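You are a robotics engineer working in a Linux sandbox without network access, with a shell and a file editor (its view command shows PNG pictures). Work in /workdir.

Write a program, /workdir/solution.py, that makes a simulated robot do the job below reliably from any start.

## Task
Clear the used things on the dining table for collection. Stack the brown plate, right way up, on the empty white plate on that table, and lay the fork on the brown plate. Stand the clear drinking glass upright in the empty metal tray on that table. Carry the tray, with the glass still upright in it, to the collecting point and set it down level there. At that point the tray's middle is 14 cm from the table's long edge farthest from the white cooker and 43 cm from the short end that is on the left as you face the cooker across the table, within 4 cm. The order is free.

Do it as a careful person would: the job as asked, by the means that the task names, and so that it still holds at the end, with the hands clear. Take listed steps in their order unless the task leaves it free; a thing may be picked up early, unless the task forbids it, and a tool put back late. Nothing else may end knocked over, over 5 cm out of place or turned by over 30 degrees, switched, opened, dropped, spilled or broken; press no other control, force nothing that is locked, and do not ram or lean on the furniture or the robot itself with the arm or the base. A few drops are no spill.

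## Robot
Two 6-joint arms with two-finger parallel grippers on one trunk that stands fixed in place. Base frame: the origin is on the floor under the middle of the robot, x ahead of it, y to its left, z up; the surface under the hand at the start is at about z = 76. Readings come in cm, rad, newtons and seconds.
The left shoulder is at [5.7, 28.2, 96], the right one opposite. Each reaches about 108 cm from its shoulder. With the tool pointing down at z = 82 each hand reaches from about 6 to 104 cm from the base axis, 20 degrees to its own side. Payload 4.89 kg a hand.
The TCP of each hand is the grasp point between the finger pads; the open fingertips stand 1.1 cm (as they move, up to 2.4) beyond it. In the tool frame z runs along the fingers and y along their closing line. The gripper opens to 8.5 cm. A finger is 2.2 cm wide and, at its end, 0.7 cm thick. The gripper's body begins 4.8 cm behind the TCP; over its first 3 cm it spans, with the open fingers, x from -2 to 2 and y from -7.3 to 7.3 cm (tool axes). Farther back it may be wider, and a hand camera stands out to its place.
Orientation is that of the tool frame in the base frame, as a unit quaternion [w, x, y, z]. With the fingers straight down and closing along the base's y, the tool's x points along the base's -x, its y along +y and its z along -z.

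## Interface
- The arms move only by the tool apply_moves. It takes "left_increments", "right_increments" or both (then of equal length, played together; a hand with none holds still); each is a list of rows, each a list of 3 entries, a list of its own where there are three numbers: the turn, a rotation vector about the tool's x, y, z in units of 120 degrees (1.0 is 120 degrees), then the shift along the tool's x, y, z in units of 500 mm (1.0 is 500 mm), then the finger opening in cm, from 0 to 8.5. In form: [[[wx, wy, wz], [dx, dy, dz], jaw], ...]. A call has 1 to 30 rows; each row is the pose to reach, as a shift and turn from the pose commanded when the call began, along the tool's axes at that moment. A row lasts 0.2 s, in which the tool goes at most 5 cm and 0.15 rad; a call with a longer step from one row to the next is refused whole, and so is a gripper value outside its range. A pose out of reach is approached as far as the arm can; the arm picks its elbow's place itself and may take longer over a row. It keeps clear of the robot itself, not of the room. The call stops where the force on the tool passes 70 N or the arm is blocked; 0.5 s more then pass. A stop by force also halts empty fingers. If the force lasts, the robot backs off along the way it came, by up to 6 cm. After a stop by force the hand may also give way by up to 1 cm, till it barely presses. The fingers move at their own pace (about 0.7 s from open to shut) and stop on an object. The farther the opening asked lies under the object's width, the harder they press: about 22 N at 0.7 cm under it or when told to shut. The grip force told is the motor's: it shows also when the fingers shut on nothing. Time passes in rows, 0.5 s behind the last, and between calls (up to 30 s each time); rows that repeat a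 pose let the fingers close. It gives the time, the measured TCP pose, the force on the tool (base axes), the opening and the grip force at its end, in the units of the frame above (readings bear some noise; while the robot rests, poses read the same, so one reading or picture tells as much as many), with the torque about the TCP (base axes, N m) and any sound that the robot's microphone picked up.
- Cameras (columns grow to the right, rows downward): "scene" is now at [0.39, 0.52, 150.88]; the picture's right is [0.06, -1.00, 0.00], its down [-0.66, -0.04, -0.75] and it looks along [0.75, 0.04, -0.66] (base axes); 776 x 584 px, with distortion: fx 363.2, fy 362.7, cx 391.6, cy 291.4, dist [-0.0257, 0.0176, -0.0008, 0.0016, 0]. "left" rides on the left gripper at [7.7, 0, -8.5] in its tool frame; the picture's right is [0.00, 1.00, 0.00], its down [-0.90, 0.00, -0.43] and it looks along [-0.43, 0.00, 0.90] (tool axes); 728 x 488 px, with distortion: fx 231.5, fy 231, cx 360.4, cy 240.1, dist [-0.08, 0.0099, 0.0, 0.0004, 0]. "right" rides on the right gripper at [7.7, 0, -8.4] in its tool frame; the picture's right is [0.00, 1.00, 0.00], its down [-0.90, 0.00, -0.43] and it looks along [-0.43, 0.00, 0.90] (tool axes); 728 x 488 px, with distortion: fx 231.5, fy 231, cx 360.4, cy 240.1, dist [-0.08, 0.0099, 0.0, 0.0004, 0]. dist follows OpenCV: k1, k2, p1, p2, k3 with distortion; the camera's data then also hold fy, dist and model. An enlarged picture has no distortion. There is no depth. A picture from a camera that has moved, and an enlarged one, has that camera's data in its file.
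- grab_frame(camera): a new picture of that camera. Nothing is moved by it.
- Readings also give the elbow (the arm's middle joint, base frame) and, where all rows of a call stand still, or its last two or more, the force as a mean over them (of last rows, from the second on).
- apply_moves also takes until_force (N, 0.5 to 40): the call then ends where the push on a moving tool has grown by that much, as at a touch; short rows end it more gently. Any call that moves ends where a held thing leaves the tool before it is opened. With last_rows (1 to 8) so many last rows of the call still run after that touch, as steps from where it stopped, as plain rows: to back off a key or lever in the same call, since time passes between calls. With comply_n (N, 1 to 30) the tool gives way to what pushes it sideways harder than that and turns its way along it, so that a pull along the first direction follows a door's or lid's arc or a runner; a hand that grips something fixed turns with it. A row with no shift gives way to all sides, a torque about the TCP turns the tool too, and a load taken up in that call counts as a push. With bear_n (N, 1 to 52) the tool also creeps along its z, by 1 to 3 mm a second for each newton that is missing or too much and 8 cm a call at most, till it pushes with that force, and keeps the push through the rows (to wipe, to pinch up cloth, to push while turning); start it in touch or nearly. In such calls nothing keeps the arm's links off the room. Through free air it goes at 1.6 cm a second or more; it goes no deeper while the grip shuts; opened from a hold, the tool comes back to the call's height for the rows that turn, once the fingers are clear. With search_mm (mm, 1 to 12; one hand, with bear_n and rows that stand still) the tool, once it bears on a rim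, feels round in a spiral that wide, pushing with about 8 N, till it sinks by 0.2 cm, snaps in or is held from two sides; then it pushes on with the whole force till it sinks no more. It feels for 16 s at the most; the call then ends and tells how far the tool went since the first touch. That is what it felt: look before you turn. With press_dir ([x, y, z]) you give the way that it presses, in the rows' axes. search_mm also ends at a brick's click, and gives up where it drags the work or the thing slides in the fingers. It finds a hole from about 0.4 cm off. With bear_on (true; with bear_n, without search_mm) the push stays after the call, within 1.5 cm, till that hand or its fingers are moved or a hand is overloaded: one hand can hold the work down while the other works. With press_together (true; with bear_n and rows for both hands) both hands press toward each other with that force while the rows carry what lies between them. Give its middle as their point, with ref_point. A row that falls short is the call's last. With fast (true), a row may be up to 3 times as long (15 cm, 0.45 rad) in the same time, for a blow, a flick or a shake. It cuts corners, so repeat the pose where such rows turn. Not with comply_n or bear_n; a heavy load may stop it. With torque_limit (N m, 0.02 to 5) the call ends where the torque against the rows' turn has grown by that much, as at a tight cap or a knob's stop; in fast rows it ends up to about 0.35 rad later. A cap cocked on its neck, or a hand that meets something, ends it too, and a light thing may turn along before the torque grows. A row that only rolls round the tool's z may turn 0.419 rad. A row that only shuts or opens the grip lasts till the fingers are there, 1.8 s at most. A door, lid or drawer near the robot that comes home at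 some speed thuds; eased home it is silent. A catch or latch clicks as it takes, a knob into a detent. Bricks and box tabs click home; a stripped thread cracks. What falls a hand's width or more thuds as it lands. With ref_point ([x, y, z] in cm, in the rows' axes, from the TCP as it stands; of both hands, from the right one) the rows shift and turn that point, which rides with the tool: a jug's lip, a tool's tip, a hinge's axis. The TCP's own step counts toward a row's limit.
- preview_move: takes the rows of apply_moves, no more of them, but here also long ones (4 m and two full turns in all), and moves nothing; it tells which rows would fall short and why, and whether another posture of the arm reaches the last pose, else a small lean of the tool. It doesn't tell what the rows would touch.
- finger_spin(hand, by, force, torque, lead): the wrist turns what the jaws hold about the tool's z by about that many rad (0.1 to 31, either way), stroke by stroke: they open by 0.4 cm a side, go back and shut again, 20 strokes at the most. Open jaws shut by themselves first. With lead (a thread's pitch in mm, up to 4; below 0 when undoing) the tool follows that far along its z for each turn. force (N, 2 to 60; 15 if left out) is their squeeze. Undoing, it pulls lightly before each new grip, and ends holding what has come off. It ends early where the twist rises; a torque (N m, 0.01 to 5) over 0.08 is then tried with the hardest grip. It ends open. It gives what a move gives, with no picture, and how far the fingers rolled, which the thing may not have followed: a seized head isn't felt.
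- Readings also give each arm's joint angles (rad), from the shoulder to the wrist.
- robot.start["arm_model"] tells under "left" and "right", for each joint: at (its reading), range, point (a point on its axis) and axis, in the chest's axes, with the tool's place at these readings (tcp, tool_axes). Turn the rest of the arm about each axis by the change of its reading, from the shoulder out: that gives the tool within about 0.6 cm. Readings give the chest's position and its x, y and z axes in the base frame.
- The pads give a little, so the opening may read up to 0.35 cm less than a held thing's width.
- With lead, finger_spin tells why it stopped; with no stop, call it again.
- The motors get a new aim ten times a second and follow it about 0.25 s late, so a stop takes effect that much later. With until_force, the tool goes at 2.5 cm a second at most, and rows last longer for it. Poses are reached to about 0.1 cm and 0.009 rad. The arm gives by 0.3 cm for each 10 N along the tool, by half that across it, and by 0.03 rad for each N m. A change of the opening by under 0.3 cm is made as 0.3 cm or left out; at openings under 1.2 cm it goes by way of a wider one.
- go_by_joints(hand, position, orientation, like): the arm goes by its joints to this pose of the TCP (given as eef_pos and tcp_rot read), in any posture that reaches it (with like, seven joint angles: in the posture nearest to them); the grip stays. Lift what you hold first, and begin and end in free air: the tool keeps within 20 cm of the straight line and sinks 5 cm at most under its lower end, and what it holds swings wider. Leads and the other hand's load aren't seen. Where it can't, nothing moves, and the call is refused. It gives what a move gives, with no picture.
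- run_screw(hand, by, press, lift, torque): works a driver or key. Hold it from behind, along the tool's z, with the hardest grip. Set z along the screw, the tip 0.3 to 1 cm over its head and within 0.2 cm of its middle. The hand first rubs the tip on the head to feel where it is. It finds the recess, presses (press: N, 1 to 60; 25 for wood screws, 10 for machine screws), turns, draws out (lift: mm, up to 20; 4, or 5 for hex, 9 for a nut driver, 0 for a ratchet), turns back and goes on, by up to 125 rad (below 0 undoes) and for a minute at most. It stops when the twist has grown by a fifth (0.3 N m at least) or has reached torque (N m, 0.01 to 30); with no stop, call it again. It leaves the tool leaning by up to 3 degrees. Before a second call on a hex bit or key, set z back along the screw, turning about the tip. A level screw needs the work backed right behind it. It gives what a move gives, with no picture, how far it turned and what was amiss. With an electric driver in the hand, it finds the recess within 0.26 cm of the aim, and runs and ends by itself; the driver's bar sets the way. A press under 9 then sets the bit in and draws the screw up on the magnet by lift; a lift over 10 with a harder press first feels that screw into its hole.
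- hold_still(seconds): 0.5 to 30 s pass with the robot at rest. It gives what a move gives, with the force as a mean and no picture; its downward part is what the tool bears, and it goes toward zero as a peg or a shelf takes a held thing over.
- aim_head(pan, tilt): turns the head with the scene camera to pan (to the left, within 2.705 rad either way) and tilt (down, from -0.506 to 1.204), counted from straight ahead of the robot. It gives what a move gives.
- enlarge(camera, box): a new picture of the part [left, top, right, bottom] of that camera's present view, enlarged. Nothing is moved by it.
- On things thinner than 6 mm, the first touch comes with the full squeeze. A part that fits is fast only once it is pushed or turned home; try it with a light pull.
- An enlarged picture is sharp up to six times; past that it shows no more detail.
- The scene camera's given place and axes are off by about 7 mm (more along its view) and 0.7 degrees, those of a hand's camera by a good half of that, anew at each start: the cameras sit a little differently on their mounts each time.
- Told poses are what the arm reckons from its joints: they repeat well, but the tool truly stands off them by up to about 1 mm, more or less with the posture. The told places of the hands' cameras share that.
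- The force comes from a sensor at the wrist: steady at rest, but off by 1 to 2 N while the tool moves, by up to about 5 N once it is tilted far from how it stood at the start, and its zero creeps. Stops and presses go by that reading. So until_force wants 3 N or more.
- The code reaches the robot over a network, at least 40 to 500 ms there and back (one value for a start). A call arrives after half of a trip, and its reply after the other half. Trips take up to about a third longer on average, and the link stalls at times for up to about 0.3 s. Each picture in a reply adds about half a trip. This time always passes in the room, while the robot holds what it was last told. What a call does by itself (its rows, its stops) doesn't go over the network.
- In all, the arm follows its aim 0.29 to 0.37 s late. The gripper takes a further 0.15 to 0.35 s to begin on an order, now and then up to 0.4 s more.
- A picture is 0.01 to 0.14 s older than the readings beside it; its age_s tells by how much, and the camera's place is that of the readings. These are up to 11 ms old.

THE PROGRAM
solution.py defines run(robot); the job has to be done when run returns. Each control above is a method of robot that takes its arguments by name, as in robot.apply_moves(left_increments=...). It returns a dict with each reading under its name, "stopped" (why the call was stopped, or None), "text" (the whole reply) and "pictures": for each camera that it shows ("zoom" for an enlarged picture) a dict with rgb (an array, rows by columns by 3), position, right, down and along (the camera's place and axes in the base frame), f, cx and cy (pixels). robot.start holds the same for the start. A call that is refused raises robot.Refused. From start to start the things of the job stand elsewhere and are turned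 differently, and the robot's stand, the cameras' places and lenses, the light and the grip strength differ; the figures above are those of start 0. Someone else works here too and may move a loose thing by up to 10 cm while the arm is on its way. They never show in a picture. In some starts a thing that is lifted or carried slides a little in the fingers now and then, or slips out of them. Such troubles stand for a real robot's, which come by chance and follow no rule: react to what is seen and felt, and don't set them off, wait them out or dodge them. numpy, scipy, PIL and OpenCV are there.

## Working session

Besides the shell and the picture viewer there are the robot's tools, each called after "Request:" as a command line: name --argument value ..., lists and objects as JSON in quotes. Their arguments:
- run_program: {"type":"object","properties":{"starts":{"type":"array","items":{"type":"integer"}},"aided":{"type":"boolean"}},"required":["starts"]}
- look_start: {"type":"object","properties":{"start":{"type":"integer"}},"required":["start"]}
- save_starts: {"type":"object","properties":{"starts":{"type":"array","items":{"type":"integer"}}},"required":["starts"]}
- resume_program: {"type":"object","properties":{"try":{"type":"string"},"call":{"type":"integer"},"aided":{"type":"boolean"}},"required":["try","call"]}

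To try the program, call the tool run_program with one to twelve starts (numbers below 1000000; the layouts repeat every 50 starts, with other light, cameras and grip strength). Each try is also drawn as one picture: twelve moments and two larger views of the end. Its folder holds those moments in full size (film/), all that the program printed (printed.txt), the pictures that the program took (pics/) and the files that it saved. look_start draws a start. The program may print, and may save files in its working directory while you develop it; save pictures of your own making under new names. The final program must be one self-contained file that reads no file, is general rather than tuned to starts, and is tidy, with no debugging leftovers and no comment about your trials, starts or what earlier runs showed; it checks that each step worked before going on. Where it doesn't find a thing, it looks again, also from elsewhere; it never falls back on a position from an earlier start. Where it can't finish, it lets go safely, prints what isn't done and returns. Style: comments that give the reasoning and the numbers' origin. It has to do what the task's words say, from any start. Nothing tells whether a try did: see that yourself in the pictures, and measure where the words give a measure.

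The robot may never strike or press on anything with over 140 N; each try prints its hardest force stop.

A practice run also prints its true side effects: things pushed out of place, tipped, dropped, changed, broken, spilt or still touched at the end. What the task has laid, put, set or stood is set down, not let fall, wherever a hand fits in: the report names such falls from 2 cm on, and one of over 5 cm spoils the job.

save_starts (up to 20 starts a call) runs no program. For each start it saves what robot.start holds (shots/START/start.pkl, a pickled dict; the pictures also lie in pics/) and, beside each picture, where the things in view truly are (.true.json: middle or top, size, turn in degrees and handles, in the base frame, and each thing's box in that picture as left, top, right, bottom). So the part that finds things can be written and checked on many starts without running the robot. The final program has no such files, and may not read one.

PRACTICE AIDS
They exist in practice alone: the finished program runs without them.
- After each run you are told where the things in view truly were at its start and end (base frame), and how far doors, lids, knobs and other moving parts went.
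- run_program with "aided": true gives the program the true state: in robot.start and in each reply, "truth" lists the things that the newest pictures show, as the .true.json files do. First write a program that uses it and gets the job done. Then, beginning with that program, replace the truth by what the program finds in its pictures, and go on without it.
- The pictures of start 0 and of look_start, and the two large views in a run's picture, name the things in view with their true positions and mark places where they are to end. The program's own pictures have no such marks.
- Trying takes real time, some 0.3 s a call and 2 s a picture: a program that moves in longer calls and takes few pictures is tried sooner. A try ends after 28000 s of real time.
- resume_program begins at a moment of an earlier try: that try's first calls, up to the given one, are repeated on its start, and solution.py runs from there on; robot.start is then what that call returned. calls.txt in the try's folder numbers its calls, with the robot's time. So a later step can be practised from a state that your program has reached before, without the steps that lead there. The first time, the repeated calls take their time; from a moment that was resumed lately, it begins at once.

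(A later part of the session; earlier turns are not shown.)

```bash
cd /workdir && cat src/d_plan.py
```

```text
# ---------------------------------------------------------------------------- planning

@dataclass(frozen=True)
class Handling:
    jaw: float          # opening on the way in and out: the thing's width and about 1 cm a side
    held: tuple         # openings between which the fingers have the thing
    standoff: float     # the last look is taken from this far back along the fingers
    lift: float         # carrying height: clear of the table, yet low enough for a slip to be harmless


HANDLING = {
    "glass": Handling(OPEN, (5.9, 7.1), 5.5, 2.0),
    "brown": Handling(2.2, (0.2, 1.1), 4.0, 2.0),
    "fork": Handling(3.0, (0.3, 2.4), 4.0, 2.5),
    "tray": Handling(3.2, (0.18, 1.1), 5.0, 3.0),
    "pin": Handling(0.0, (), 1.0, 0.0),         # shut fingers hold the napkin down; open ones would buckle
    "napkin": Handling(4.0, (), 1.0, 0.0),      # two fingertips apart can slide it and turn it
}
HOVER = 7.0             # the hand comes and goes this much above the place of the last look
RIM_SLOPE = 24.0        # of a plate's rim; a pinched plate lines up with the pads
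RIM_GRIP = 32.0         # the flattest slant at which the gripper's knuckles clear the table


@dataclass
class Plan:
    name: str
    arm: Arm
    grip: np.ndarray        # TCP in the thing's frame as the fingers shut, and as they open
    hold: np.ndarray        # TCP in the thing's frame while it is carried
    goal: np.ndarray        # the thing's pose at the end
    lift: float             # how high over the table it is carried
    pin: tuple = None       # (the other arm, its TCP) if that holds the napkin down meanwhile

    @property
    def below(self):
        """What the thing is set down on; None for the table."""
        return RESTS_ON[self.name].below if self.goal[2, 3] > TABLE_Z + 0.1 else None

    @property
    def release(self):
        """Where the TCP lets go. Over the white plate it stays higher, for the lower finger lies
        between the two rims: it is 0.7 cm thick, slanted, and should not drag the white plate."""
        return shift(z=1.3 if self.below == "white" else 0) @ self.goal @ self.grip


def rim_grip(heading, slant):
    """One finger over and one under a plate's rim, their tips 2.3 cm in from its edge."""
    return (turn("z", heading) @ shift(-PLATE_R + 0.1, 0, PLATE_H - 0.1) @ leaning(90 - slant)
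            @ turn("z", -90) @ shift(y=-0.3))


def wall_grips(heading, along=0.0):
    """Astride the tray's wall that lies that way from its middle; the wall flares by 8 degrees.
    Leaning the hand along the wall lengthens the arm's reach."""
    half = (TRAY_W if heading % 180 else TRAY_L) / 2
    for flip, lean in product((90, -90), (0, 15, -15, 30, -30, 42, -42)):
        yield abs(lean) / 10, (turn("z", heading) @ shift(half - 0.3, along, TRAY_H - 0.8) @ leaning(-8)
                               @ turn("z", flip) @ turn("y", lean))


def grips(name):
    """The ways to take a thing: (cost, TCP in the thing's frame at the grasp, and once held)."""
    if name == "glass":
        # By the straight band under its rim. Leaning the hand lengthens the arm's reach.
        for heading, lean in product(range(0, 360, 15), (15, 30, 45)):
            grip = turn("z", heading) @ shift(z=GLASS_H - 1.9) @ leaning(lean)
            yield lean / 30, grip, grip
    elif name == "brown":
        for heading in range(0, 360, 10):
            yield 0.0, rim_grip(heading, RIM_GRIP), rim_grip(heading, RIM_SLOPE)
    elif name == "fork":
        # By the handle near the balance point, the lowest fingertip corner 2 mm over the table.
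        jaw = HANDLING[name].jaw
        for along, flip, lean, roll in product((-2, -4.5), (0, 180), (0, 12, -12, 24), (0, 8, -8)):
            rise = 0.2 + np.sin(np.radians([abs(lean), abs(roll)])) @ [1.1, jaw / 2 + 0.7]
            grip = (shift(along, 0, rise) @ turn("z", flip) @ turn("x", roll) @ leaning(lean)
                    @ shift(z=-fingertip(jaw)))
            yield abs(lean) / 20 + abs(roll) / 5 + abs(along + 2) / 2, grip, grip
    else:
        # The middle of a long wall has the least leverage.
        for heading in (90, 270, 0, 180):
            for cost, grip in wall_grips(heading):
                yield cost + (0 if heading % 180 else 4), grip, grip


def collecting_point(world):
    return world["corner"] @ shift(FROM_LONG_EDGE, -FROM_LEFT_END)


def goals(name, world):
    """The poses in which a thing is where the task wants it, as (cost, pose)."""
    if name == "tray":
        # Lengthwise along the edge it is wholly on the table and clear of the plates.
        return [(0.0, collecting_point(world) @ turn("z", yaw)) for yaw in (90, -90)]
    rest = RESTS_ON[name]
    middle = shift(*place(world[rest.below], (0, 0, rest.rise)))
    return [(0.0, middle @ turn("z", yaw)) for yaw in range(0, 360, 15)]


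def stopovers(name, world):
    """Free places on the table within both arms' reach, for a thing that is in the way or that no
    one arm can bring to its goal. Near ones on the left are farthest from the tray's way."""
    taken = Obstacles(world, without=load_of(name, world))
    places = [((x - y) / 5, world["corner"] @ level(x, y, 0, yaw))
              for x, y, yaw in product((14, 22, 30), range(-76, -50, 8), range(0, 360, 30))]
    return [(cost, pose) for cost, pose in places
            if apart(pose, world[name]) > 5 and taken.distance(place(pose, SURFACE[name])) > 4.5]


def rests(name, world):
    """Whether a thing lies on what it belongs on, well in the middle or not."""
    rest = RESTS_ON[name]
    return (name in world and rest.below in world
            and (np.abs((inv(world[rest.below]) @ world[name])[:2, 3]) < rest.half).all())


def load_of(name, world):
    """The thing and what rides on it."""
    return [name] + [k for k, rest in RESTS_ON.items() if rest.below == name and rests(k, world)]


class Obstacles:
    """All that stands on the table, but for the things named."""

    def __init__(self, world, without=()):
        points = [place(world[name], SURFACE[name]) for name in SURFACE
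                  if name in world and name not in without]
        self.tree = cKDTree(np.vstack(points + [world["others"]]))

    def distance(self, points):
        return min(self.tree.query(points, distance_upper_bound=8)[0].min(), 8)

    def room(self, arm, q, jaw):
        """Least distance of the arm from them; 0 if it would dip into the table."""
        balls = arm.balls(q, jaw)
        if (balls[:, 2] - balls[:, 3] - 0.25 * np.maximum(balls[:, 3] - 1, 0)).min() < TABLE_Z - 0.1:
            return 0.0
        return min((self.tree.query(balls[:, :3], distance_upper_bound=12)[0] - balls[:, 3]).min(), 5)


def backed_off(name, tcp):
    """The pose of the last look and the one above it, for a grasp at tcp."""
    near = tcp @ shift(z=-HANDLING[name].standoff)
    return near, shift(z=HOVER) @ near


def strain(arm, name, tcp, obstacles):
    """Cost of working at tcp: for little room, a stretched arm or a twisted wrist."""
    postures = [arm.solve(pose) for pose in (tcp, *backed_off(name, tcp))]
    if any(q is None for q in postures) or np.ptp(postures, axis=0).max() > 1.5:
        return np.inf
    room = min(obstacles.room(arm, q, HANDLING[name].jaw) for q in postures[:2])
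    if room < 0.3:
        return np.inf
    q = postures[0]
    return (2 / room + 4 * max(0.7 - q[2], 0) + 4 * max(q[2] - 2.4, 0) + 2 * max(q[3] - 3.7, 0)
            + 4 * max(q[0] - 0.6, 0) + 0.1 * q[5] ** 2 + 0.3 * (q[4] - np.pi / 2) ** 2)


def route(plan, world):
    """The lowest way to over the goal on which the load clears everything by 1.5 cm. Gives
    (cost, the thing's poses); the poses are None if there is no way."""
    name, start, goal = plan.name, world[plan.name], plan.goal
    load = load_of(name, world)
    body = np.vstack([place(inv(world[name]) @ world[k], SURFACE[k]) for k in load])[::2]
    # What stands right beside the start or the goal (the mug's handle, by the white plate) is
    # passed closely whatever the height, so it gives no reason to carry higher.
    ends = cKDTree(np.vstack([place(start, body), place(goal, body)])[:, :2])
    others = world["others"][ends.query(world["others"][:, :2])[0] > 2.0]
    obstacles = Obstacles({**world, "others": others}, without=load)
    share = np.linspace(0, 1, int(max(apart(start, goal) / 2, 12)))
    across = np.cross([0, 0, 1], goal[:3, 3] - start[:3, 3]) / max(apart(start, goal), 10)
    found = []
    # Straight or in a bow to either side, turning all the way or only in the middle of it.
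    for bow, (begin, end) in product((0, 6, -6, 12, -12), ((0, 1), (0.25, 0.75), (0, 0.5))):
        if found and min(f[0] for f in found) <= plan.lift + abs(bow) / 12:
            break
        poses, heights = [], []
        for s in share:
            pose = blend(start, goal, np.clip((s - begin) / (end - begin), 0, 1))
            pose[:3, 3] = blend(start, goal, s)[:3, 3] + across * bow * np.sin(np.pi * s)
            points = place(pose, body)
            rise = TABLE_Z + plan.lift - points[:, 2].min()
            while obstacles.distance(points + [0, 0, rise]) < 1.5 and rise < 25:
                rise += 0.25
            poses.append(pose)
            heights.append(rise)
        # Climb ahead of an obstacle and come down after it, not at it.
        heights = uniform_filter1d(maximum_filter1d(heights, 5), 3)
        path = [shift(z=h) @ pose for pose, h in zip(poses, heights)]
        postures = [plan.arm.solve(pose @ plan.hold) for pose in path]
        if any(q is None for q in postures) or np.abs(np.diff(postures, axis=0)).max() > 0.8:
            continue
        if min(obstacles.room(plan.arm, q, HANDLING[name].held[1]) for q in postures) > 0.5:
            found.append(((heights.max() + heights.mean()) / 2 + abs(bow) / 12, path))
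    return cheapest(found)


def make_plan(name, world, arms, ends, failed, ceiling, lift=None):
    """The cheapest choice of arm, grip and one of the ends (cost, pose) that has a route no higher
    over the table than the ceiling; or None. A grasp like a failed one is the last choice."""
    thing, load = world[name], load_of(name, world)
    lift = lift or HANDLING[name].lift
    obstacles, at_goal = Obstacles(world, without=[name]), Obstacles(world, without=load)
    if name == "tray":
        ends = [(cost, pose) for cost, pose in ends if at_goal.distance(place(pose, SURFACE[name])) > 0.5]
    elif name != "glass" and ends and ends[0][1][2, 3] > TABLE_Z + 0.1:
        at_goal = Obstacles(world, without=["fork", "brown", "white"])      # fingers come close to these
    picks = [(cost + strain(arm, name, thing @ grip, obstacles)
              + 6 * sum(np.abs(thing @ grip - tcp).max() < 1.5 for tcp in failed), arm, grip, hold)
             for arm in arms for cost, grip, hold in grips(name)]
    options = []
    for pick_cost, arm, grip, hold in sorted((p for p in picks if np.isfinite(p[0])), key=lambda p: p[0]):
        if len(options) >= 30 and pick_cost > min(o[0] for o in options):
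            break
        plans = [Plan(name, arm, grip, hold, goal, lift) for _, goal in ends]
        costs = [pick_cost + cost + 0.4 * np.linalg.norm(rotvec(inv(thing) @ goal))
                 + strain(arm, name, plan.release, at_goal) for (cost, goal), plan in zip(ends, plans)]
        options += [(costs[k], plans[k]) for k in np.argsort(costs)[:2] if np.isfinite(costs[k])]
    routed = []
    for cost, plan in sorted(options, key=lambda o: o[0])[:40]:
        way_cost, way = route(plan, world)
        if way and max(pose[2, 3] for pose in way) < TABLE_Z + ceiling:
            routed.append((cost + way_cost, plan))
        if len(routed) >= 4:
            break
    return cheapest(routed)[1]


def cheapest(options):
    """Of (cost, choice) pairs; the choice is None if none has a finite cost."""
    return min([(np.inf, None), *options], key=lambda option: option[0])


# ---------------------------------------------------------------------------- the napkin
# A corner of the napkin that is turned up under the tray hooks into it, and the tray would tow
# the napkin along. So the empty tray is first shifted till the corner is just inside its rim.
# Then one hand holds the napkin down behind the corner while the other pulls the tray off it.

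def caught_corner(world):
    """A corner of the napkin under the tray, as a pose whose x runs out along the diagonal; or
    None. One that points at the table's edge is left alone, since a pull has no room there."""
    if "napkin" in world and "tray" in world:
        for yaw in (45, -45, 135, -135):
            corner = world["napkin"] @ turn("z", yaw) @ shift(NAPKIN / np.sqrt(2))
            x, y = np.abs((inv(world["tray"]) @ corner)[:2, 3])
            if x < TRAY_L / 2 + 0.5 and y < TRAY_W / 2 + 0.5 and corner[0, 0] > 0:
                return corner
    return None


def press_options(arms, name, spot, obstacles):
    """The ways to stand the fingertips on a spot, closing along its x: (cost, (arm, TCP))."""
    for arm, flip in product(arms, (90, -90)):
        tcp = spot @ shift(z=fingertip(HANDLING[name].jaw)) @ turn("z", flip) @ DOWN
        yield strain(arm, name, shift(z=0.3) @ tcp, obstacles), (arm, tcp)


def make_pull(world, arms, corner):
    """(cost, plan) for pulling the tray off the corner from where it stands. The pull has to run
    within 30 degrees of the napkin's diagonal, or the cloth swings round under the finger."""
    tray, options = world["tray"], []
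    for heading in (0, 90, 180, 270):
        half, across = (TRAY_W / 2, TRAY_L / 2) if heading % 180 else (TRAY_L / 2, TRAY_W / 2)
        way = tray @ turn("z", heading)
        local = inv(way) @ corner
        depth, along, askew = half + local[0, 3], local[1, 3], abs(yaw_of(local))
        if depth > 4.0 or abs(along) > across - 4.5 or askew > 30:
            continue
        # The cloth gives by up to 4 cm before the corner comes out; 7 cm leave it in the open.
        goal = way @ shift(depth + 7) @ turn("z", -heading)
        around, with_tray = Obstacles(world, without=["tray"]), Obstacles(world)
        room = min(around.distance(place(pose, SURFACE["tray"])) for pose in (blend(tray, goal, 0.5), goal))
        # The finger stands as near the tray as the gripper's knuckles allow.
        pin_cost, pin = cheapest(press_options(arms, "pin", way @ shift(-half - 4.8, along), with_tray))
        if room < 1.2 or pin is None:
            continue
        arm = next(arm for arm in arms if arm is not pin[0])
        for cost, grip in wall_grips(heading, along):
            cost += strain(arm, "tray", tray @ grip, around)
            if np.isfinite(cost):
                cost += strain(arm, "tray", goal @ grip, around) + pin_cost + 3 / room + askew / 8 + abs(along) / 6
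                options.append((cost, Plan("tray", arm, grip, grip, goal, 0.3, pin)))
    return cheapest(options)


def seats(world, arms, corner):
    """Poses of the tray from which it can be pulled off, with the corner 1.2 cm inside its rim:
    (cost, pose). They keep a margin to make_pull's limits, as the corner may shift on the way.
    If there are hardly any, the tray may tow the corner to a better place; the napkin then swings
    about a point some 25 cm behind it, which makes 2.3 degrees for each cm aside."""
    offsets = ([(90, TRAY_W / 2, along) for along in (0, 3, -3, 6, -6)]
               + [(0, TRAY_L / 2, along) for along in (0, 2, -2)])
    found = []
    for tow in (0, 4, -4, 8, -8):
        towed = corner @ level(abs(tow), tow, 0, 2.3 * tow)
        for askew, (yaw, half, along) in product(range(-21, 22, 7), offsets):
            pose = towed @ turn("z", askew) @ level(half - 1.2, along, 0, yaw)
            cost = make_pull({**world, "tray": pose}, arms, towed)[0]
            if np.isfinite(cost):
                found.append((cost + abs(tow), pose))
        if len(found) >= 3:
            break
    best = sorted(found, key=lambda f: f[0])[:10]
    return [(cost, pose @ turn("z", flip)) for cost, pose in best for flip in (0, 180)]


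def make_slide(world, arms):
    """The plan for sliding the napkin back to its place, by its middle; or None."""
    napkin = world["napkin"]
    press = cheapest(press_options(arms, "napkin", napkin, Obstacles(world)))[1]
    if press is None:
        return None
    grip = inv(napkin) @ press[1]
    return Plan("napkin", press[0], grip, grip, alike("napkin", world["napkin's place"], napkin), 0.0)
```

```bash
cd /workdir && cat src/e_job.py
```

```text
# ---------------------------------------------------------------------------- the job

WORDS = {"glass": "the glass does not stand upright in the tray",
         "brown": "the brown plate is not stacked on the white plate",
         "fork": "the fork does not lie on the brown plate",
         "tray": "the tray is not at the collecting point",
         "napkin": "the napkin is not back in its place"}
WAITS_FOR = {"fork": "brown", "tray": "glass", "napkin": "tray"}
# The kinds of move, and how often each is tried for a thing before the program gives up.
ATTEMPTS = {"goal": 10, "stopover": 3, "seat": 7, "pull": 6, "aside": 4}


def open_steps(world):
    """The steps that the world doesn't show as done, in the order in which they are taken: the
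    glass first, for it is tall and easily upset; the tray late, for its place may be taken."""
    def within(name, other, cm):
        return name in world and other in world and apart(world[name], world[other]) < cm

    done = {"glass": rests("glass", world),
            "brown": within("brown", "white", 2.5),     # farther off it would ride on the rim
            "fork": within("fork", "brown", 4.5),
            # For these two, half of what the task allows.
            "tray": "tray" in world and apart(world["tray"], collecting_point(world)) < 2.0,
            "napkin": "napkin" not in world or "napkin's place" not in world
                      or moved("napkin", world["napkin"], world["napkin's place"]) < 2.5}
    return [name for name in done if not done[name]]


def parking(arm):
    """Out of the head camera's way and 36 cm over the table, clear of all that stands on it."""
    return shift(58, 46 * arm.sign, 112) @ DOWN


class Job:
    def __init__(self, robot):
        self.link = Link(robot)
        self.arms = [Arm(self.link, "left"), Arm(self.link, "right")]
        self.eyes = Eyes(self.link, self.arms)
        self.world = {}
        self.attempts = Counter()
        self.failed = []        # TCP poses of grasps that came to nothing
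        self.doubted = {}       # where the survey had put things that the close look didn't confirm

    def run(self):
        self.get_bearings()
        while "corner" in self.world:
            self.look()
            plan = self.choose()
            if plan is None:
                break
            self.carry_out(plan)

    # ------------------------------------------------------------------------ looking

    def tour(self):
        """Lead each hand over the middle of the table, and stop with it turned three ways."""
        for arm in self.arms:
            for y, yaw in ((12, 90), (16, 0), (16, -90)):
                arm.follow([level(69, y * arm.sign, 107, yaw * arm.sign) @ DOWN])
                yield arm.side
            arm.follow([parking(arm)])

    def get_bearings(self):
        for arm in self.arms:
            arm.follow([parking(arm)])
        self.link.call("aim_head", pan=0.0, tilt=0.8)       # the table in the middle of the picture
        self.eyes.calibrate([(side, self.eyes.frame(side)) for side in self.tour()])
        left = self.arms[0]
        for x, y in ((0, 0), (-8, 14), (8, -14), (8, 14)):
            left.follow([shift(x, y) @ parking(left)])
            corner = self.eyes.corner(left.side)
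            if corner is not None:
                self.world["corner"] = corner
                break
        left.follow([parking(left)])

    def look(self):
        """Survey the table; the hand cameras search for what the head camera doesn't show."""
        self.eyes.survey(self.world)
        if any(name not in self.world for name in THINGS):
            for side in self.tour():
                self.eyes.search(side, self.world)

    # ------------------------------------------------------------------------ choosing

    def choose(self):
        """The next plan; None when all is done or nothing more can be done."""
        world, todo = self.world, open_steps(self.world)
        ready = [name for name in todo if WAITS_FOR.get(name) not in todo and name in world
                 and self.attempts["goal", name] < ATTEMPTS["goal"]
                 and (name not in RESTS_ON or RESTS_ON[name].below in world)]
        stages = [[("goal", name) for name in ready] + [("stopover", name) for name in ready if name in THINGS]]
        if "tray" in todo and caught_corner(world) is not None:
            # The tray is freed while it is empty, and with as much room as can be made for that.
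            stages.insert(0, [("goal", name) for name in ready if name in ("brown", "fork")]
                          + [("pull", "tray"), ("seat", "tray"), ("aside", "glass")])
        # A way higher than the tray's rim asks for is the last resort: what slips there falls far.
        for stage, ceiling in product(stages, (TRAY_H + 2.5, 30)):
            for kind, name in stage:
                plan = self.plan(kind, name, world, ceiling)
                if plan:
                    self.attempts[kind, name] += 1
                    return plan
        return None

    def plan(self, kind, name, world, ceiling):
        if self.attempts[kind, name] >= ATTEMPTS[kind]:
            return None
        if name == "napkin":
            return make_slide(world, self.arms)
        if kind in ("pull", "seat") and rests("glass", world):
            return None
        if kind == "pull":
            return make_pull(world, self.arms, caught_corner(world))[1]
        if kind == "seat":      # low, for the corner has to stay under the tray
            ends = seats(world, self.arms, caught_corner(world))
            return make_plan(name, world, self.arms, ends, self.failed, ceiling, lift=1.2)
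        if kind == "aside":     # only if the tray could be freed but for this thing
            rest = {other: pose for other, pose in world.items() if other != name}
            if name not in world or not any(self.plan(step, "tray", rest, ceiling) for step in ("pull", "seat")):
                return None
        ends = goals(name, world) if kind == "goal" else stopovers(name, world)
        return make_plan(name, world, self.arms, ends, self.failed, ceiling)

    # ------------------------------------------------------------------------ acting

    def carry_out(self, plan):
        arm = plan.arm
        if plan.name == "tray" and "napkin" in self.world:
            self.world.setdefault("napkin's place", self.world["napkin"])
        if self.approach(plan):
            if plan.name == "napkin":
                self.slide(plan)
            else:
                (self.pull if plan.pin else self.move)(plan)
                self.let_go(plan)
        self.park(arm)

    def travel(self, arm, target, jaw):
        """Bring the empty hand to target, evenly in its joints, in an arch where things are near."""
        obstacles = Obstacles(self.world)
        start, end = arm.joints, arm.solve(target)
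        share = np.linspace(0, 1, int(np.abs(end - start).max() / 0.1) + 3)[1:-1]
        even = start + share[:, None] * (end - start)
        most, best = -np.inf, None
        for arch in (0, 4, 8, 14):
            path = [shift(z=arch * np.sin(np.pi * s) ** 0.5) @ arm.frames(q)[3] for s, q in zip(share, even)]
            postures = [arm.solve(pose) for pose in path] if arch else even
            if all(q is not None for q in postures):
                room = min(obstacles.room(arm, q, OPEN) for q in postures)
                if room > most + 0.3:
                    most, best = room, path
                if room > 3:
                    break
        arm.jaw = jaw
        return arm.follow(best + [target], step=4.5, swing=8.0) and arm.reached(target)

    def park(self, arm):
        arm.follow([shift(z=HOVER) @ arm.pose], step=2.5)
        self.travel(arm, parking(arm), OPEN)

    def come_near(self, arm, name, tcp):
        """Go to the pose of the last look. The way down is guarded: things may have been moved."""
        near, hover = backed_off(name, tcp)
        return self.travel(arm, hover, HANDLING[name].jaw) and arm.follow([near], step=0.5, until_force=8)

    def approach(self, plan):
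        """Bring the hand near the thing, and see that this is still where the survey had it."""
        name, surveyed = plan.name, self.world[plan.name]
        if not self.come_near(plan.arm, name, surveyed @ plan.grip):
            self.failed.append(surveyed @ plan.grip)
            return False
        seen = self.eyes.close(name, self.world, plan.arm.side)
        if seen is not None and name in SMALL and moved(name, seen, surveyed) < 2.5:
            self.world[name] = seen
            return True
        if seen is not None and moved(name, seen, surveyed) < 1.5:
            return True         # the survey measured it better, with no hand in the way
        if name in self.doubted and moved(name, self.doubted[name], surveyed) < 1.0:
            return True         # two surveys agree, and they have the better view
        self.doubted[name] = surveyed
        self.world[name] = surveyed if seen is None else seen
        return False

    def take(self, plan):
        """Close in, stopping at any touch, and shut the fingers. The opening tells what they hold."""
        arm, tcp = plan.arm, self.world[plan.name] @ plan.grip
        arm.follow([tcp @ shift(z=-3), tcp], step=0.5, until_force=6)
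        if arm.reached(tcp, 0.6):
            arm.set_jaw(0.0)
            least, most = HANDLING[plan.name].held
            if least <= arm.gap <= most:
                return True
        self.failed.append(tcp)
        return False

    def track(self, plan):
        """Keep the thing in the hand, and what rides on it, up to date in the world."""
        change = plan.arm.pose @ inv(plan.hold) @ inv(self.world[plan.name])
        for name in load_of(plan.name, self.world):
            self.world[name] = change @ self.world[name]

    def move(self, plan):
        """Take the thing to its goal. If it can't be set down there, bring it back."""
        arm, start = plan.arm, self.world[plan.name]
        way = route(plan, self.world)[1]
        if way is None or not self.take(plan):
            return
        arm.follow([shift(z=min(plan.lift, 1.5)) @ arm.pose, way[0] @ plan.hold], step=1.2, swing=3.0)
        self.track(plan)
        if not (self.carry(plan, way) and self.set_down(plan)) and arm.holding:
            plan.goal = start
            if not (self.carry(plan, route(plan, self.world)[1]) and self.set_down(plan)) and arm.holding:
                arm.lower()

    def carry(self, plan, way, detours=2):
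        """Go along the way to over the goal. At the top of its climb, which lies just ahead of the
        rim to be crossed, and at its end, see if grip and aim still hold."""
        if way is None:
            return False
        arm, heights = plan.arm, np.array([pose[2, 3] for pose in way])
        top = np.argmax(heights > heights.max() - 0.1)
        for leg in (way[:top + 1], way[top:]):
            if not arm.holding:
                return False
            went = arm.follow([pose @ plan.hold for pose in leg], step=2.2, swing=5.0)
            self.track(plan)
            if not (went and arm.holding and arm.reached(leg[-1] @ plan.hold)):
                return False
            self.check_grip(plan)
            self.check_goal(plan)
            if apart(plan.goal, way[-1]) > 0.5:
                return detours > 0 and self.carry(plan, route(plan, self.world)[1], detours - 1)
        return True

    def check_grip(self, plan):
        """The glass may have slid down between the pads, and a plate may have swivelled there."""
        if plan.name == "glass":
            slide = shift(z=self.eyes.sunk_glass(plan.arm.side, self.world["glass"]))
            plan.hold, plan.grip = slide @ plan.hold, slide @ plan.grip
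        elif plan.name == "brown":
            aside = plan.arm.pose[:3, 0] @ self.eyes.shifted_plate(self.world["brown"])
            swivel = turn("y", -np.degrees(aside / PLATE_R))
            plan.hold, plan.grip = plan.hold @ swivel, plan.grip @ swivel
        self.track(plan)

    def check_goal(self, plan):
        """What the thing is to go on may have been moved. A small part of its size doesn't matter."""
        seen = self.eyes.close(plan.below, self.world) if plan.below else None
        if seen is not None:
            rest = RESTS_ON[plan.name]
            if moved(plan.below, seen, self.world[plan.below]) > 0.25 * min(rest.half):
                self.world[plan.below] = seen
                plan.goal = level(*place(seen, (0, 0, rest.rise)), yaw_of(plan.goal))

    def set_down(self, plan):
        """Lower the thing till it is felt to stand, slowly for the last 1.5 cm. If it meets
        something much too early, a rim say, lift it again."""
        arm, tcp, before = plan.arm, plan.release, plan.arm.pose
        over = plan.goal @ plan.hold
        over[2, 3] = before[2, 3]
        # A plate's far edge comes down first, and the plate has to be pressed round in the pads.
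        force = 9 if plan.name == "brown" else 4
        arm.follow([over, shift(z=1.5) @ tcp], step=0.5, swing=2.0, until_force=force)
        if arm.pose[2, 3] > tcp[2, 3] + 3.0:
            arm.follow([before], step=1.0)
            return False
        if plan.name == "brown":
            arm.touch(tcp, force)
        elif arm.holding:
            arm.lower()
        self.track(plan)
        return True

    def let_go(self, plan):
        """Open and back out along the fingers. Shut empty fingers stay shut: after a slip they
        may be inside the thing."""
        arm = plan.arm
        if arm.holding and plan.name == "brown":
            # Just wide enough, and rising so that the lower finger stays off what lies below.
            arm.set_jaw(1.5, arm.pose @ shift(y=-0.55))
        elif arm.holding:
            arm.set_jaw(HANDLING[plan.name].jaw)
        arm.follow([backed_off(plan.name, arm.pose)[0]], step=0.8)

    def pull(self, plan):
        """Pull the tray off the napkin's corner while the other hand holds the napkin down."""
        arm, (other, pin), start = plan.arm, plan.pin, self.world["tray"]
        if not self.take(plan):
            return
        seated = shift(z=plan.lift) @ arm.pose
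        arm.follow([seated], step=0.5)
        slack = np.array(arm.reading("force"))
        if self.come_near(other, "pin", pin) and other.touch(shift(z=-1) @ pin, 5):
            # The corner comes out at up to 30 N; the finger's 45 N keep the cloth from following.
            other.play([other.pose] * 6, bear_n=45, bear_on=True)
            arm.follow([shift(z=plan.lift) @ plan.goal @ plan.hold], step=0.3)
            if np.linalg.norm((arm.reading("force") - slack)[:2]) > 8:      # still hooked
                arm.follow([seated], step=0.3)
        other.follow([shift(z=3) @ other.pose], step=1.0)
        self.track(plan)
        arm.lower()
        self.park(other)

    def slide(self, plan):
        """Slide the napkin back to its place under two fingertips that press lightly."""
        arm, napkin = plan.arm, self.world["napkin"]
        if arm.touch(shift(z=-1) @ napkin @ plan.grip, 4):
            start, end = arm.pose, plan.goal @ inv(napkin) @ arm.pose
            shares = np.r_[0, 0, np.linspace(0, 1, 24), 1]
            arm.play([blend(start, end, share) for share in shares], bear_n=5)
            self.world["napkin"] = plan.goal

    def abandon(self):
        """Put down whatever is held, and lift the hands off."""
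        for arm in self.arms:
            if arm.holding:
                arm.lower()
                arm.set_jaw(min(arm.gap + 1.5, OPEN))
            arm.follow([arm.pose @ shift(z=-5), shift(z=HOVER) @ arm.pose @ shift(z=-5)], step=1.0)


def run(robot):
    job = Job(robot)
    try:
        job.run()
    except robot.Refused as refusal:
        print("The robot refused a move:", refusal)
        with suppress(robot.Refused):
            job.abandon()
    left_over = open_steps(job.world)
    for name in left_over:
        print("Not done:", WORDS[name])
    if not left_over:
        print("Done.")
```

```bash
cd /workdir && cat src/c1_match.py
```

```text
# ---------------------------------------------------------------------------- finding things
# A picture is redrawn as seen from straight above at the height of a thing's rim. There the
# rim has its true size and shape whichever camera took it, so one pattern finds it.

CELL = 0.1                  # cm to a pixel of these top views
COARSE = 3                  # the search goes over every third pixel


def camera_pose(picture):
    pose = shift(*picture["position"])
    pose[:3, :3] = np.c_[picture["right"], picture["down"], picture["along"]]
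    return pose


def pixels(picture, pose, points):
    ray = place(inv(pose), points)
    flat = np.clip(ray[..., :2] / np.maximum(ray[..., 2:], 0.01), -3, 3)
    k1, k2 = picture.get("dist", (0, 0))[:2]
    square = (flat ** 2).sum(-1, keepdims=True)
    focal = [picture["f"], picture.get("fy", picture["f"])]
    return flat * (1 + k1 * square + k2 * square ** 2) * focal + [picture["cx"], picture["cy"]]


def plane(centre, half, z, cell=CELL):
    xs, ys = (c + cell * np.arange(-round(h / cell), round(h / cell) + 1) for c, h in zip(centre, half))
    return np.stack(np.broadcast_arrays(xs[:, None], ys[None, :], z), -1)


class View:
    """Pictures taken from one pose. The balls (x, y, z, radius) hide what lies behind them."""

    def __init__(self, pictures, pose, balls=()):
        self.pictures, self.pose, self.balls = pictures, pose, np.reshape(balls, (-1, 4))

    def top(self, points):
        """Colours at a grid of points, and which of them are in free view. Where pictures
        overlap they fade into each other, for each has its own exposure."""
        colour, weight, free = 0, 0, False
        centres, radii = self.balls[:, :3], self.balls[:, 3]
        depths = place(inv(self.pose), centres)[:, 2]
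        for picture in self.pictures:
            rows, columns = picture["rgb"].shape[:2]
            mask = np.ones((rows, columns), np.uint8)
            for (u, v), radius, depth in zip(pixels(picture, self.pose, centres), radii, depths):
                if depth > radius + 1:
                    cv2.circle(mask, (int(u), int(v)), int((radius + 0.3) * picture["f"] / depth), 0, -1)
            at = pixels(picture, self.pose, points).astype(np.float32)
            inside = np.minimum(at, np.float32([columns, rows]) - at).min(-1).clip(1e-3)[..., None]
            colour += inside * cv2.remap(picture["rgb"], at, None, cv2.INTER_LINEAR,
                                         borderMode=cv2.BORDER_REPLICATE)
            weight += inside
            free |= cv2.remap(mask, at, None, cv2.INTER_NEAREST) > 0
        return np.log(colour / weight + 12), free       # 12 grey levels drown the grain in the dark


def blur(image, cm):
    return cv2.GaussianBlur(image, (0, 0), cm / CELL)


def ramp(value, low, high):
    return np.clip((value - low) / (high - low), 0, 1)


def edges(light):
    """Cosine and sine of twice the direction across an edge, fading out for faint ones. Wood
    grain and wicker then cancel round a closed outline, and a faint rim counts like a bold one."""
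    dx, dy = np.gradient(blur(light, 0.06), CELL, axis=(0, 1))
    xx, yy, xy = (blur((a * b).mean(-1), 0.08) for a, b in ((dx, dx), (dy, dy), (dx, dy)))
    return np.dstack([xx - yy, 2 * xy]) / (xx + yy + 0.5 ** 2)[..., None]


def dent(image, width):
    """How far streaks up to that wide lie under their surroundings."""
    size = int(width / CELL) | 1
    disc = cv2.getStructuringElement(cv2.MORPH_ELLIPSE, (size, size))
    return cv2.morphologyEx(blur(image, 0.05), cv2.MORPH_BLACKHAT, disc)


def warmth(light):
    """Red over blue: about 1 for the wood, 0 for white and steel."""
    return light[..., 0] - light[..., 2]


def greenness(light):
    return light[..., 1] - (light[..., 0] + light[..., 2]) / 2


def pale(light):
    return ramp(warmth(light), 0.6, 0.35)


def white(light):
    return pale(light) * ramp(light[..., 1], 4.6, 5.0) * ramp(greenness(light), 0.1, 0.04)


def glaze_line(light):
    """A fine dark line runs round the brown plate. The white plate has one too, so white counts
    against it."""
    chalk = ramp(warmth(light), 0.4, 0.2) * ramp(light[..., 1], 4.6, 5.0)
    return ramp(dent(light[..., 0], 0.6), 0.02, 0.15) - 2.5 * chalk


def steel(light):
    return pale(light) * ramp(blur(greenness(light), 0.5), 0.08, 0.03)


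def cloth(light):
    """The napkin's green and white checks, 3.5 cm from one to the next."""
    return ramp(warmth(light), 0.35, 0.2) * ramp(cv2.dilate(blur(greenness(light), 0.2), np.ones((31, 31))), 0.05, 0.1)


def metal_bar(light):
    """The fork is less red than both the wood and the brown plate, and mostly darker."""
    redness = blur(light[..., 0] - light[..., 1], 0.08)
    return 0.7 * ramp(dent(redness, 2.8), 0.02, 0.12) + 0.3 * ramp(dent(light[..., 0], 2.8), 0.1, 0.45)


def dark_line(light):
    return ramp(dent(light[..., 1], 0.7), 0.05, 0.45)


def brighter(light):
    return ramp(light[..., 1] - blur(light[..., 1], 2.0), -0.25, 0.25)


def stroke(points, edge=0.0, tone=0.0):
    """A line of a pattern as rows (x, y, direction across it, weight of an edge along it,
    weight of the thing's tone on it)."""
    dx, dy = np.gradient(points[:, :2], axis=0).T
    return np.c_[points[:, :2], np.arctan2(dx, -dy), np.tile([edge, tone], (len(points), 1)) / len(points)]


def ring(radius, **weights):
    return stroke(circle(radius, 0, 120), **weights)


def box(length, width, corner, grown, **weights):
    return stroke(rounded_box(length + 2 * grown, width + 2 * grown, max(corner + grown, 0.1), 0, 200), **weights)


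def bar(start, end, **weights):
    return stroke(np.linspace(start, end, 40), **weights)


@dataclass(frozen=True)
class Pattern:
    height: float           # of the outline over the thing's foot
    tone: callable          # what sets the thing off from its surroundings, from 0 to 1
    turns: range            # the yaws to try; they span the thing's symmetry
    least: float            # about 0.6 of a clear view's score: less is not taken for the thing
    strokes: list


# Strokes of positive weight lie on the thing's lines; those of negative weight lie beside them,
# so that clutter, which has edges everywhere, scores nothing.
ROUND = range(1)
RIM = [ring(10.3, edge=0.5), ring(11.0, edge=0.5)]
PATTERNS = {
    "white": Pattern(PLATE_H, white, ROUND, 0.7,
                     RIM + [ring(9.4, edge=-0.3), ring(11.9, edge=-0.3),
                            ring(5, tone=0.2), ring(10.7, tone=0.4), ring(11.6, tone=-0.4)]),
    # Its outer ring is wide, for when stacked the white plate's rim shows right beside it.
    "brown": Pattern(PLATE_H, glaze_line, ROUND, 0.42,
                     RIM + [ring(9.2, edge=-0.4), ring(12.6, edge=-0.2), ring(10.45, tone=0.4)]),
    # The tray's flange is 0.9 cm wide, centred on its nominal outline.
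    "tray": Pattern(TRAY_H, steel, range(0, 180, 4), 0.62,
                    [box(TRAY_L, TRAY_W, 1.8, grown, edge=edge, tone=tone) for grown, edge, tone in
                     ((-1.2, -0.2, 0.1), (-0.45, 0.4, 0), (0, 0, 0.4), (0.45, 0.5, 0), (1.2, -0.3, -0.5))]),
    "napkin": Pattern(0.1, cloth, range(-45, 45, 3), 0.35,
                      [box(NAPKIN, NAPKIN, 0, grown, edge=edge, tone=tone) for grown, edge, tone in
                       ((-4, 0, 0.2), (-1, 0, 0.2), (-0.4, 0, 0.2), (0, 0.2, 0), (0.4, 0, -0.3), (1, 0, -0.3))]),
    # The handle is 1.4 cm wide and ends at x = 0.5, the neck at 4; the head is 2.2 cm wide.
    "fork": Pattern(0.6, metal_bar, range(0, 360, 6), 0.68,
                    [bar((x0, side * y), (x1, side * y), edge=edge / 2, tone=tone / 2)
                     for side in (-1, 1) for x0, x1, y, edge, tone in
                     ((-8.8, 0.3, 0.3, 0, 0.4), (-8.8, 0.3, 0.7, 0.3, 0), (-8.8, 0.3, 1.4, -0.2, -0.4),
                      (1.0, 3.6, 0.15, 0.15, 0.15), (1.0, 3.6, 0.8, -0.1, -0.15),
                      (4.2, 5.2, 0.8, 0.05, 0.15), (4.2, 8.8, 1.9, -0.1, -0.2),
                      (5.4, 8.8, 0.3, 0.1, 0.05), (5.4, 8.8, 0.9, 0.1, 0.05))]
                    + [bar((x, -y), (x, y), edge=0.07) for x, y in ((-9.1, 0.5), (0.5, 0.6), (4.0, 1.0))]
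                    + [bar((x, 0), (x * 1.15, 0), edge=-0.08, tone=-0.08) for x in (-9.8, 9.8)]),
    # The rim is a thin dark ring. It is round at this height only if the glass stands upright.
    "glass": Pattern(GLASS_H, dark_line, ROUND, 0.62,
                     [ring(3.2, edge=0.6, tone=0.6), ring(2.6, edge=-0.15, tone=-0.3),
                      ring(3.8, edge=-0.15, tone=-0.3)]),
    # The table's top is brighter than the floor and the chairs. One edge alone scores 0.7.
    "corner": Pattern(0, brighter, range(-14, 15, 2), 0.9,
                      [bar((inward, -inward), end, edge=edge, tone=tone) for inward, edge, tone in
                       ((1.5, 0, 0.2), (0.5, 0, 0.3), (0, 0.2, 0), (-0.5, 0, -0.3), (-1.5, 0, -0.2))
                       for end in ((inward, -24), (18, -inward))]),
}


def glass_sides(camera, rim):
    """The glass's sides as that camera sees them, and the yaws that point them at it. They tell
    the glass from the wicker behind its rim. From nearly above there are none."""
    x, y, height = rim - camera
    shrink = height / (height + GLASS_H - 1)
    end = np.hypot(x, y) * (shrink - 1)
    if end > -6:
        return [], ROUND
    sides = [bar((-2.5, side * 3.1), (end, side * 2.5 * shrink), edge=0.2) for side in (-1, 1)]
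    return sides, np.degrees(np.arctan2(y, x)) + np.arange(-32, 33, 8)


def find(name, view, frame, half, expected=None):
    """Search for a thing that stands in a box: frame is the box's middle, at the height of the
    thing's foot, and half its half extent. Gives (score, pose). A find where the thing was
    expected counts a fifth more."""
    pattern = PATTERNS[name]
    strokes, yaws = pattern.strokes, pattern.turns
    if name == "glass":
        sides, yaws = glass_sides(view.pose[:3, 3], place(frame, (0, 0, pattern.height)))
        strokes = strokes + sides
    strokes = np.vstack(strokes)
    reach = np.linalg.norm(strokes[:, :2], axis=1).max()
    points = plane(frame[:2, 3], np.abs(frame[:2, :2]) @ half + reach, frame[2, 3] + pattern.height)
    light, free = view.top(points)
    fields = np.dstack([edges(light), pattern.tone(light), np.ones_like(free)]) * free[..., None]
    fields = np.ascontiguousarray(fields.transpose(2, 0, 1), np.float32)

    def laid(yaw):
        """The pattern's points when turned, and their weights on the four fields."""
        across, edge, tone = 2 * (strokes[:, 2] + np.radians(yaw)), strokes[:, 3], strokes[:, 4]
        size = np.abs(edge) + np.abs(tone)
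        return (strokes[:, :2] @ turn("z", yaw)[:2, :2].T,
                (edge * np.cos(across), edge * np.sin(across), tone, size / size.sum()))

    def score(sums):
        """Up to a quarter of a thing may be hidden at no loss."""
        return sum(sums[:3]) / np.maximum(sums[3], 0.75)

    def refine(x, y, yaw):
        def misfit(step):
            offsets, weights = laid(yaw + 8 * step[2])      # 8 degrees move a rim by about 1 cm
            at = ((offsets + (x, y) + step[:2] - points[0, 0, :2]) / CELL).T
            return -score([map_coordinates(f, at, order=1) @ w for f, w in zip(fields, weights)])

        fit = minimize(misfit, np.zeros(3), method="Nelder-Mead",
                       options=dict(initial_simplex=0.2 * np.eye(4, 3, -1), xatol=0.01, fatol=1e-3))
        pose = level(x + fit.x[0], y + fit.x[1], frame[2, 3], yaw + 8 * fit.x[2])
        pose = alike(name, pose, frame if expected is None else expected)
        return -fit.fun * (1.2 if expected is not None and moved(name, pose, expected) < 3 else 1), pose

    cell = CELL * COARSE
    coarse = [cv2.blur(field, (COARSE, COARSE))[::COARSE, ::COARSE] for field in fields]
    middles = points[::COARSE, ::COARSE]
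    bins = cell * (np.arange(-round(reach / cell) - 1, round(reach / cell) + 1) + 0.5)
    scores = []
    for yaw in yaws:
        offsets, weights = laid(yaw)
        scores.append(score([cv2.filter2D(field, -1, np.histogram2d(*offsets.T, bins, weights=w)[0])
                             for field, w in zip(coarse, weights)]))
    scores = np.where((np.abs(place(inv(frame), middles)[..., :2]) <= half).all(-1), scores, -9)
    peaks = np.argwhere(scores == maximum_filter(scores, 7))
    peaks = peaks[np.argsort(-scores[tuple(peaks.T)])[:6]]
    return max((refine(*middles[i, j, :2], yaws[k]) for k, i, j in peaks), key=lambda fit: fit[0])


def alike(name, pose, other):
    """Of the poses in which a symmetric thing looks the same, the one turned most like other."""
    period = {"fork": 360, "corner": 360, "tray": 180, "napkin": 90}.get(name, 0.01)
    return pose @ turn("z", period * round(yaw_of(inv(pose) @ other) / period))


def moved(name, pose, other):
    """How far the ends of a thing lie apart in two poses, seen from above."""
    ends = [(-9, 0, 0), (9, 0, 0)]
    return np.linalg.norm((place(alike(name, pose, other), ends) - place(other, ends))[:, :2], axis=1).max()
```

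```bash
cd /workdir && cat src/c2_eyes.py
```

```text
def standing_things(view, corner):
    """Points in what else stands on the table: the basket, the mug, the jug and the bowl, which
    are straw, red or blue. Each is given half again the height that its outline shows, since
    its pale top may not count to that, and 15 cm at most."""
    cell = 0.5
    points = plane(place(corner, (42, -65, 0)), (40, 63), TABLE_Z, cell)
    light, _ = view.top(points)
    smooth = cv2.GaussianBlur(light, (0, 0), 1.5)
    straw = (greenness(smooth) > np.median(greenness(smooth)) + 0.055) & (warmth(smooth) > 0.25)
    red = (greenness(light) < -0.15) & (light[..., 0] > 4.4)
    filled = np.zeros(points.shape[:2], np.uint8)
    for mask in (straw, red, warmth(light) < -0.25):
        mask = cv2.morphologyEx(mask.astype(np.uint8), cv2.MORPH_OPEN, np.ones((5, 5)))
        for outline in cv2.findContours(mask, cv2.RETR_EXTERNAL, cv2.CHAIN_APPROX_SIMPLE)[0]:
            if cv2.boundingRect(outline)[3] * cell > 8:     # what stands is drawn out; a stain is not
                cv2.fillConvexPoly(filled, cv2.convexHull(outline), 1)
    camera, columns, found = view.pose[:3, 3], points[::2, ::2][filled[::2, ::2] > 0], []
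    above = camera[2] - TABLE_Z
    for height in range(16):
        behind = camera + (columns - camera) * above / (above - height / 1.5)
        at = ((behind - points[0, 0])[:, :2] / cell).T
        columns = columns[map_coordinates(filled, at, order=0, mode="nearest") > 0]
        found.append(columns + [0, 0, height])
    return np.vstack(found)


def hiding(view, world, names):
    """The view with those things masked too."""
    points = [place(world[name], SURFACE[name]) for name in names if name in world]
    return View(view.pictures, view.pose, np.vstack([view.balls] + [np.c_[p, np.full(len(p), 0.6)] for p in points]))


def locate(name, view, world, frame, half):
    """The pose of a thing that shows in that box or on what it belongs on; else None."""
    covers = {"white": ["brown"], "napkin": ["tray"], "fork": ["tray", "glass", "brown", "white"]}
    score, pose = find(name, hiding(view, world, covers.get(name, ())), frame, half, world.get(name))
    if name in RESTS_ON and RESTS_ON[name].below in world:
        # Seen aslant, a raised thing also fits on the table a little farther off: a tie goes to this.
        rest = RESTS_ON[name]
        raised = find(name, view, world[rest.below] @ shift(z=rest.rise), rest.half, world.get(name))
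        if raised[0] * 1.1 > score:
            score, pose = raised
    return pose if score > PATTERNS[name].least else None


def mount_errors(sightings):
    """How each camera truly sits, from sightings (camera, its told pose, thing, point seen).
    All sightings of one thing should agree to 0.15 cm, while a mount is off by about 0.5 cm and
    0.5 degrees on each axis. A hand camera's error turns with the wrist, which gives it away."""
    cameras = ("scene", "left", "right")
    names = np.array([name for _, _, name, _ in sightings])

    def errors(values):
        return {camera: shift(*six[:3]) @ spin(np.radians(six[3:]))
                for camera, six in zip(cameras, values.reshape(3, 6))}

    def misfit(values):
        error, hits = errors(values), []
        for camera, told, _, point in sightings:
            pose = told @ error[camera]
            ray = pose[:3, :3] @ place(inv(told), point)
            hits.append((pose[:3, 3] + ray * (point[2] - pose[2, 3]) / ray[2])[:2])
        hits = np.array(hits)
        scatter = [hits[names == name] - hits[names == name].mean(0) for name in set(names)]
        return np.r_[np.vstack(scatter).ravel() / 0.15, values / 0.5]

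    return errors(least_squares(misfit, np.zeros(18), loss="soft_l1", f_scale=1.5).x)


class Eyes:
    """The cameras. They fill in the world: a dict with the pose of each thing that has been
    found, that of the table's near left "corner", and points in the "others" on the table."""

    # All that the arms can reach, in three boxes; the head camera enlarges each about 3 times.
    TILES = [(shift(73, y, TABLE_Z), (30, 23)) for y in (44, 0, -44)]
    REACH = (shift(72, 0, TABLE_Z), (27, 58))

    def __init__(self, link, arms):
        self.link, self.arms = link, {arm.side: arm for arm in arms}
        self.lens = dict(link.state["pictures"])
        self.mount = {side: inv(arm.pose) @ camera_pose(self.lens[side]) for side, arm in self.arms.items()}
        self.error = {camera: np.eye(4) for camera in self.lens}

    def view(self, camera, pictures):
        balls = np.vstack([arm.balls(arm.joints, arm.gap) for arm in self.arms.values()])
        return View(pictures, camera_pose(pictures[0]) @ self.error[camera], balls)

    def frame(self, camera):
        self.lens[camera] = self.link.call("grab_frame", camera=camera)["pictures"][camera]
        return self.view(camera, [self.lens[camera]])

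    def zoom(self, camera, *boxes, height=5):
        """A view made of enlarged pictures of boxes (frame, half extent) of that height."""
        lens = self.lens[camera]
        told = self.arms[camera].pose @ self.mount[camera] if camera in self.arms else camera_pose(lens)
        size = np.array(lens["rgb"].shape[1::-1])
        pictures = []
        for frame, (x, y) in boxes:
            at = pixels(lens, told, place(frame, list(product((-x, x), (-y, y), (0, height)))))
            edges_px = np.r_[np.clip(at.min(0), 0, size - 60), np.clip(at.max(0), 60, size)]
            reply = self.link.call("enlarge", camera=camera, box=edges_px.astype(int).tolist())
            pictures.append(reply["pictures"]["zoom"])
        return self.view(camera, pictures)

    def calibrate(self, hand_views):
        """Uncorrected, the cameras misplace things by up to 3 cm (head) and 1 cm (hands), which is
        more than a grip allows. The things themselves serve as marks to correct them by."""
        self.frame("scene")
        head, world, sightings = self.zoom("scene", *self.TILES), {}, []
        for name in THINGS:
            pattern = PATTERNS[name]
            covered = hiding(head, world, list(world) if name in ("white", "fork") else ())
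            world[name] = find(name, covered, *self.REACH)[1]
            sightings.append(("scene", head.pose, name, place(world[name], (0, 0, pattern.height))))
            for camera, view in hand_views:
                if apart(world[name], view.pose) < 36:      # seen within 45 degrees of the vertical
                    score, pose = find(name, view, world[name], (4, 4))
                    if score > pattern.least:
                        sightings.append((camera, view.pose, name, place(pose, (0, 0, pattern.height))))
        self.error = mount_errors(sightings)

    def corner(self, camera):
        """The robot stands at the long edge that is farthest from the cooker and faces it, so the
        collecting point is measured from the near left corner. A hand camera sees that from
        above; the head would take the table's front face for a part of its top."""
        below = shift(*self.arms[camera].pose[:2, 3], TABLE_Z) @ shift(-8, 16)
        score, pose = find("corner", self.zoom(camera, (below @ shift(8, -4), (20, 22))), below, (16, 20))
        return pose if score > PATTERNS["corner"].least else None

    def survey(self, world):
        """Bring the world up to date from the head camera; what it doesn't show is dropped."""
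        world["others"] = standing_things(self.frame("scene"), world["corner"])
        view = self.zoom("scene", *self.TILES)
        stacked = "brown" in world and "white" in world and apart(world["brown"], world["white"]) < 5
        for name in (*THINGS, "napkin"):
            pose = locate(name, view, world, *tabletop(world))
            if pose is not None:
                world[name] = pose
            elif name != "white" or not stacked:
                world.pop(name, None)
            elif "brown" in world and apart(world["brown"], world["white"]) > 5:
                world["white"] = shift(*world["brown"][:2, 3], TABLE_Z)     # moved, and still under it

    def search(self, hand, world):
        """Add what a hand's camera shows below it of the things that the world lacks."""
        missing = [name for name in THINGS if name not in world]
        view = self.frame(hand) if missing else None
        for name in missing:
            pose = locate(name, view, world, shift(73, self.arms[hand].pose[1, 3], TABLE_Z), (23, 30))
            if pose is not None:
                world[name] = pose

    def close(self, name, world, hand=None):
        """Look at one thing with the head camera, or with that of a hand near it. Gives its pose,
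        or None. The box is 11 cm wide to each side, for the thing may have been moved by 10. A
        large thing shows best to the head; the hand sees it at a glancing angle or in part."""
        frame = shift(*world[name][:2, 3], TABLE_Z)
        size = {"glass": 8, "tray": 26}.get(name, 21)
        for camera in filter(None, (hand, "scene") if name in SMALL else ("scene", hand)):
            view = self.zoom(camera, (frame, (size, size)), height=PATTERNS[name].height + 1)
            pose = locate(name, view, world, frame, (11, 11))
            if pose is not None:
                return pose
        return None

    def shifted_plate(self, expected):
        """How far the head camera sees the plate in the hand from where it should be."""
        frame = shift(*expected[:3, 3])
        score, pose = find("brown", self.zoom("scene", (frame, (16, 16))), frame, (4, 4), expected)
        return (pose - frame)[:3, 3] * (score > PATTERNS["brown"].least)

    def sunk_glass(self, hand, expected):
        """How far the glass in that hand has slid down. Its side next to the hand's camera is
        unrolled, and there the rim is a straight dark line. The measure is good to about 0.5 cm,
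        and after 4 cm the glass would be past the fingertips."""
        view = self.frame(hand)
        x, y, _ = place(inv(expected), view.pose[:3, 3])
        angles = np.arctan2(y, x) + np.arange(-3.5, 3.5, CELL) / GLASS_R
        drops = np.arange(-0.6, 4.4, CELL)
        side = np.broadcast_arrays(GLASS_R * np.cos(angles), GLASS_R * np.sin(angles), GLASS_H - drops[:, None])
        light, free = view.top(place(expected, np.stack(side, -1)))
        lines = ((dark_line(light) + edges(light)[..., 0]) * free).sum(1) / np.maximum(free.sum(1), 1)
        drop = drops[np.argmax(lines)]
        return drop if drop > 0.6 and lines.max() > 0.9 else 0.0      # a clear rim gives 1.3 or more


def tabletop(world):
    """The box of the table's top that the arms can reach."""
    return world["corner"] @ shift(29, -65), (27, 60)
```

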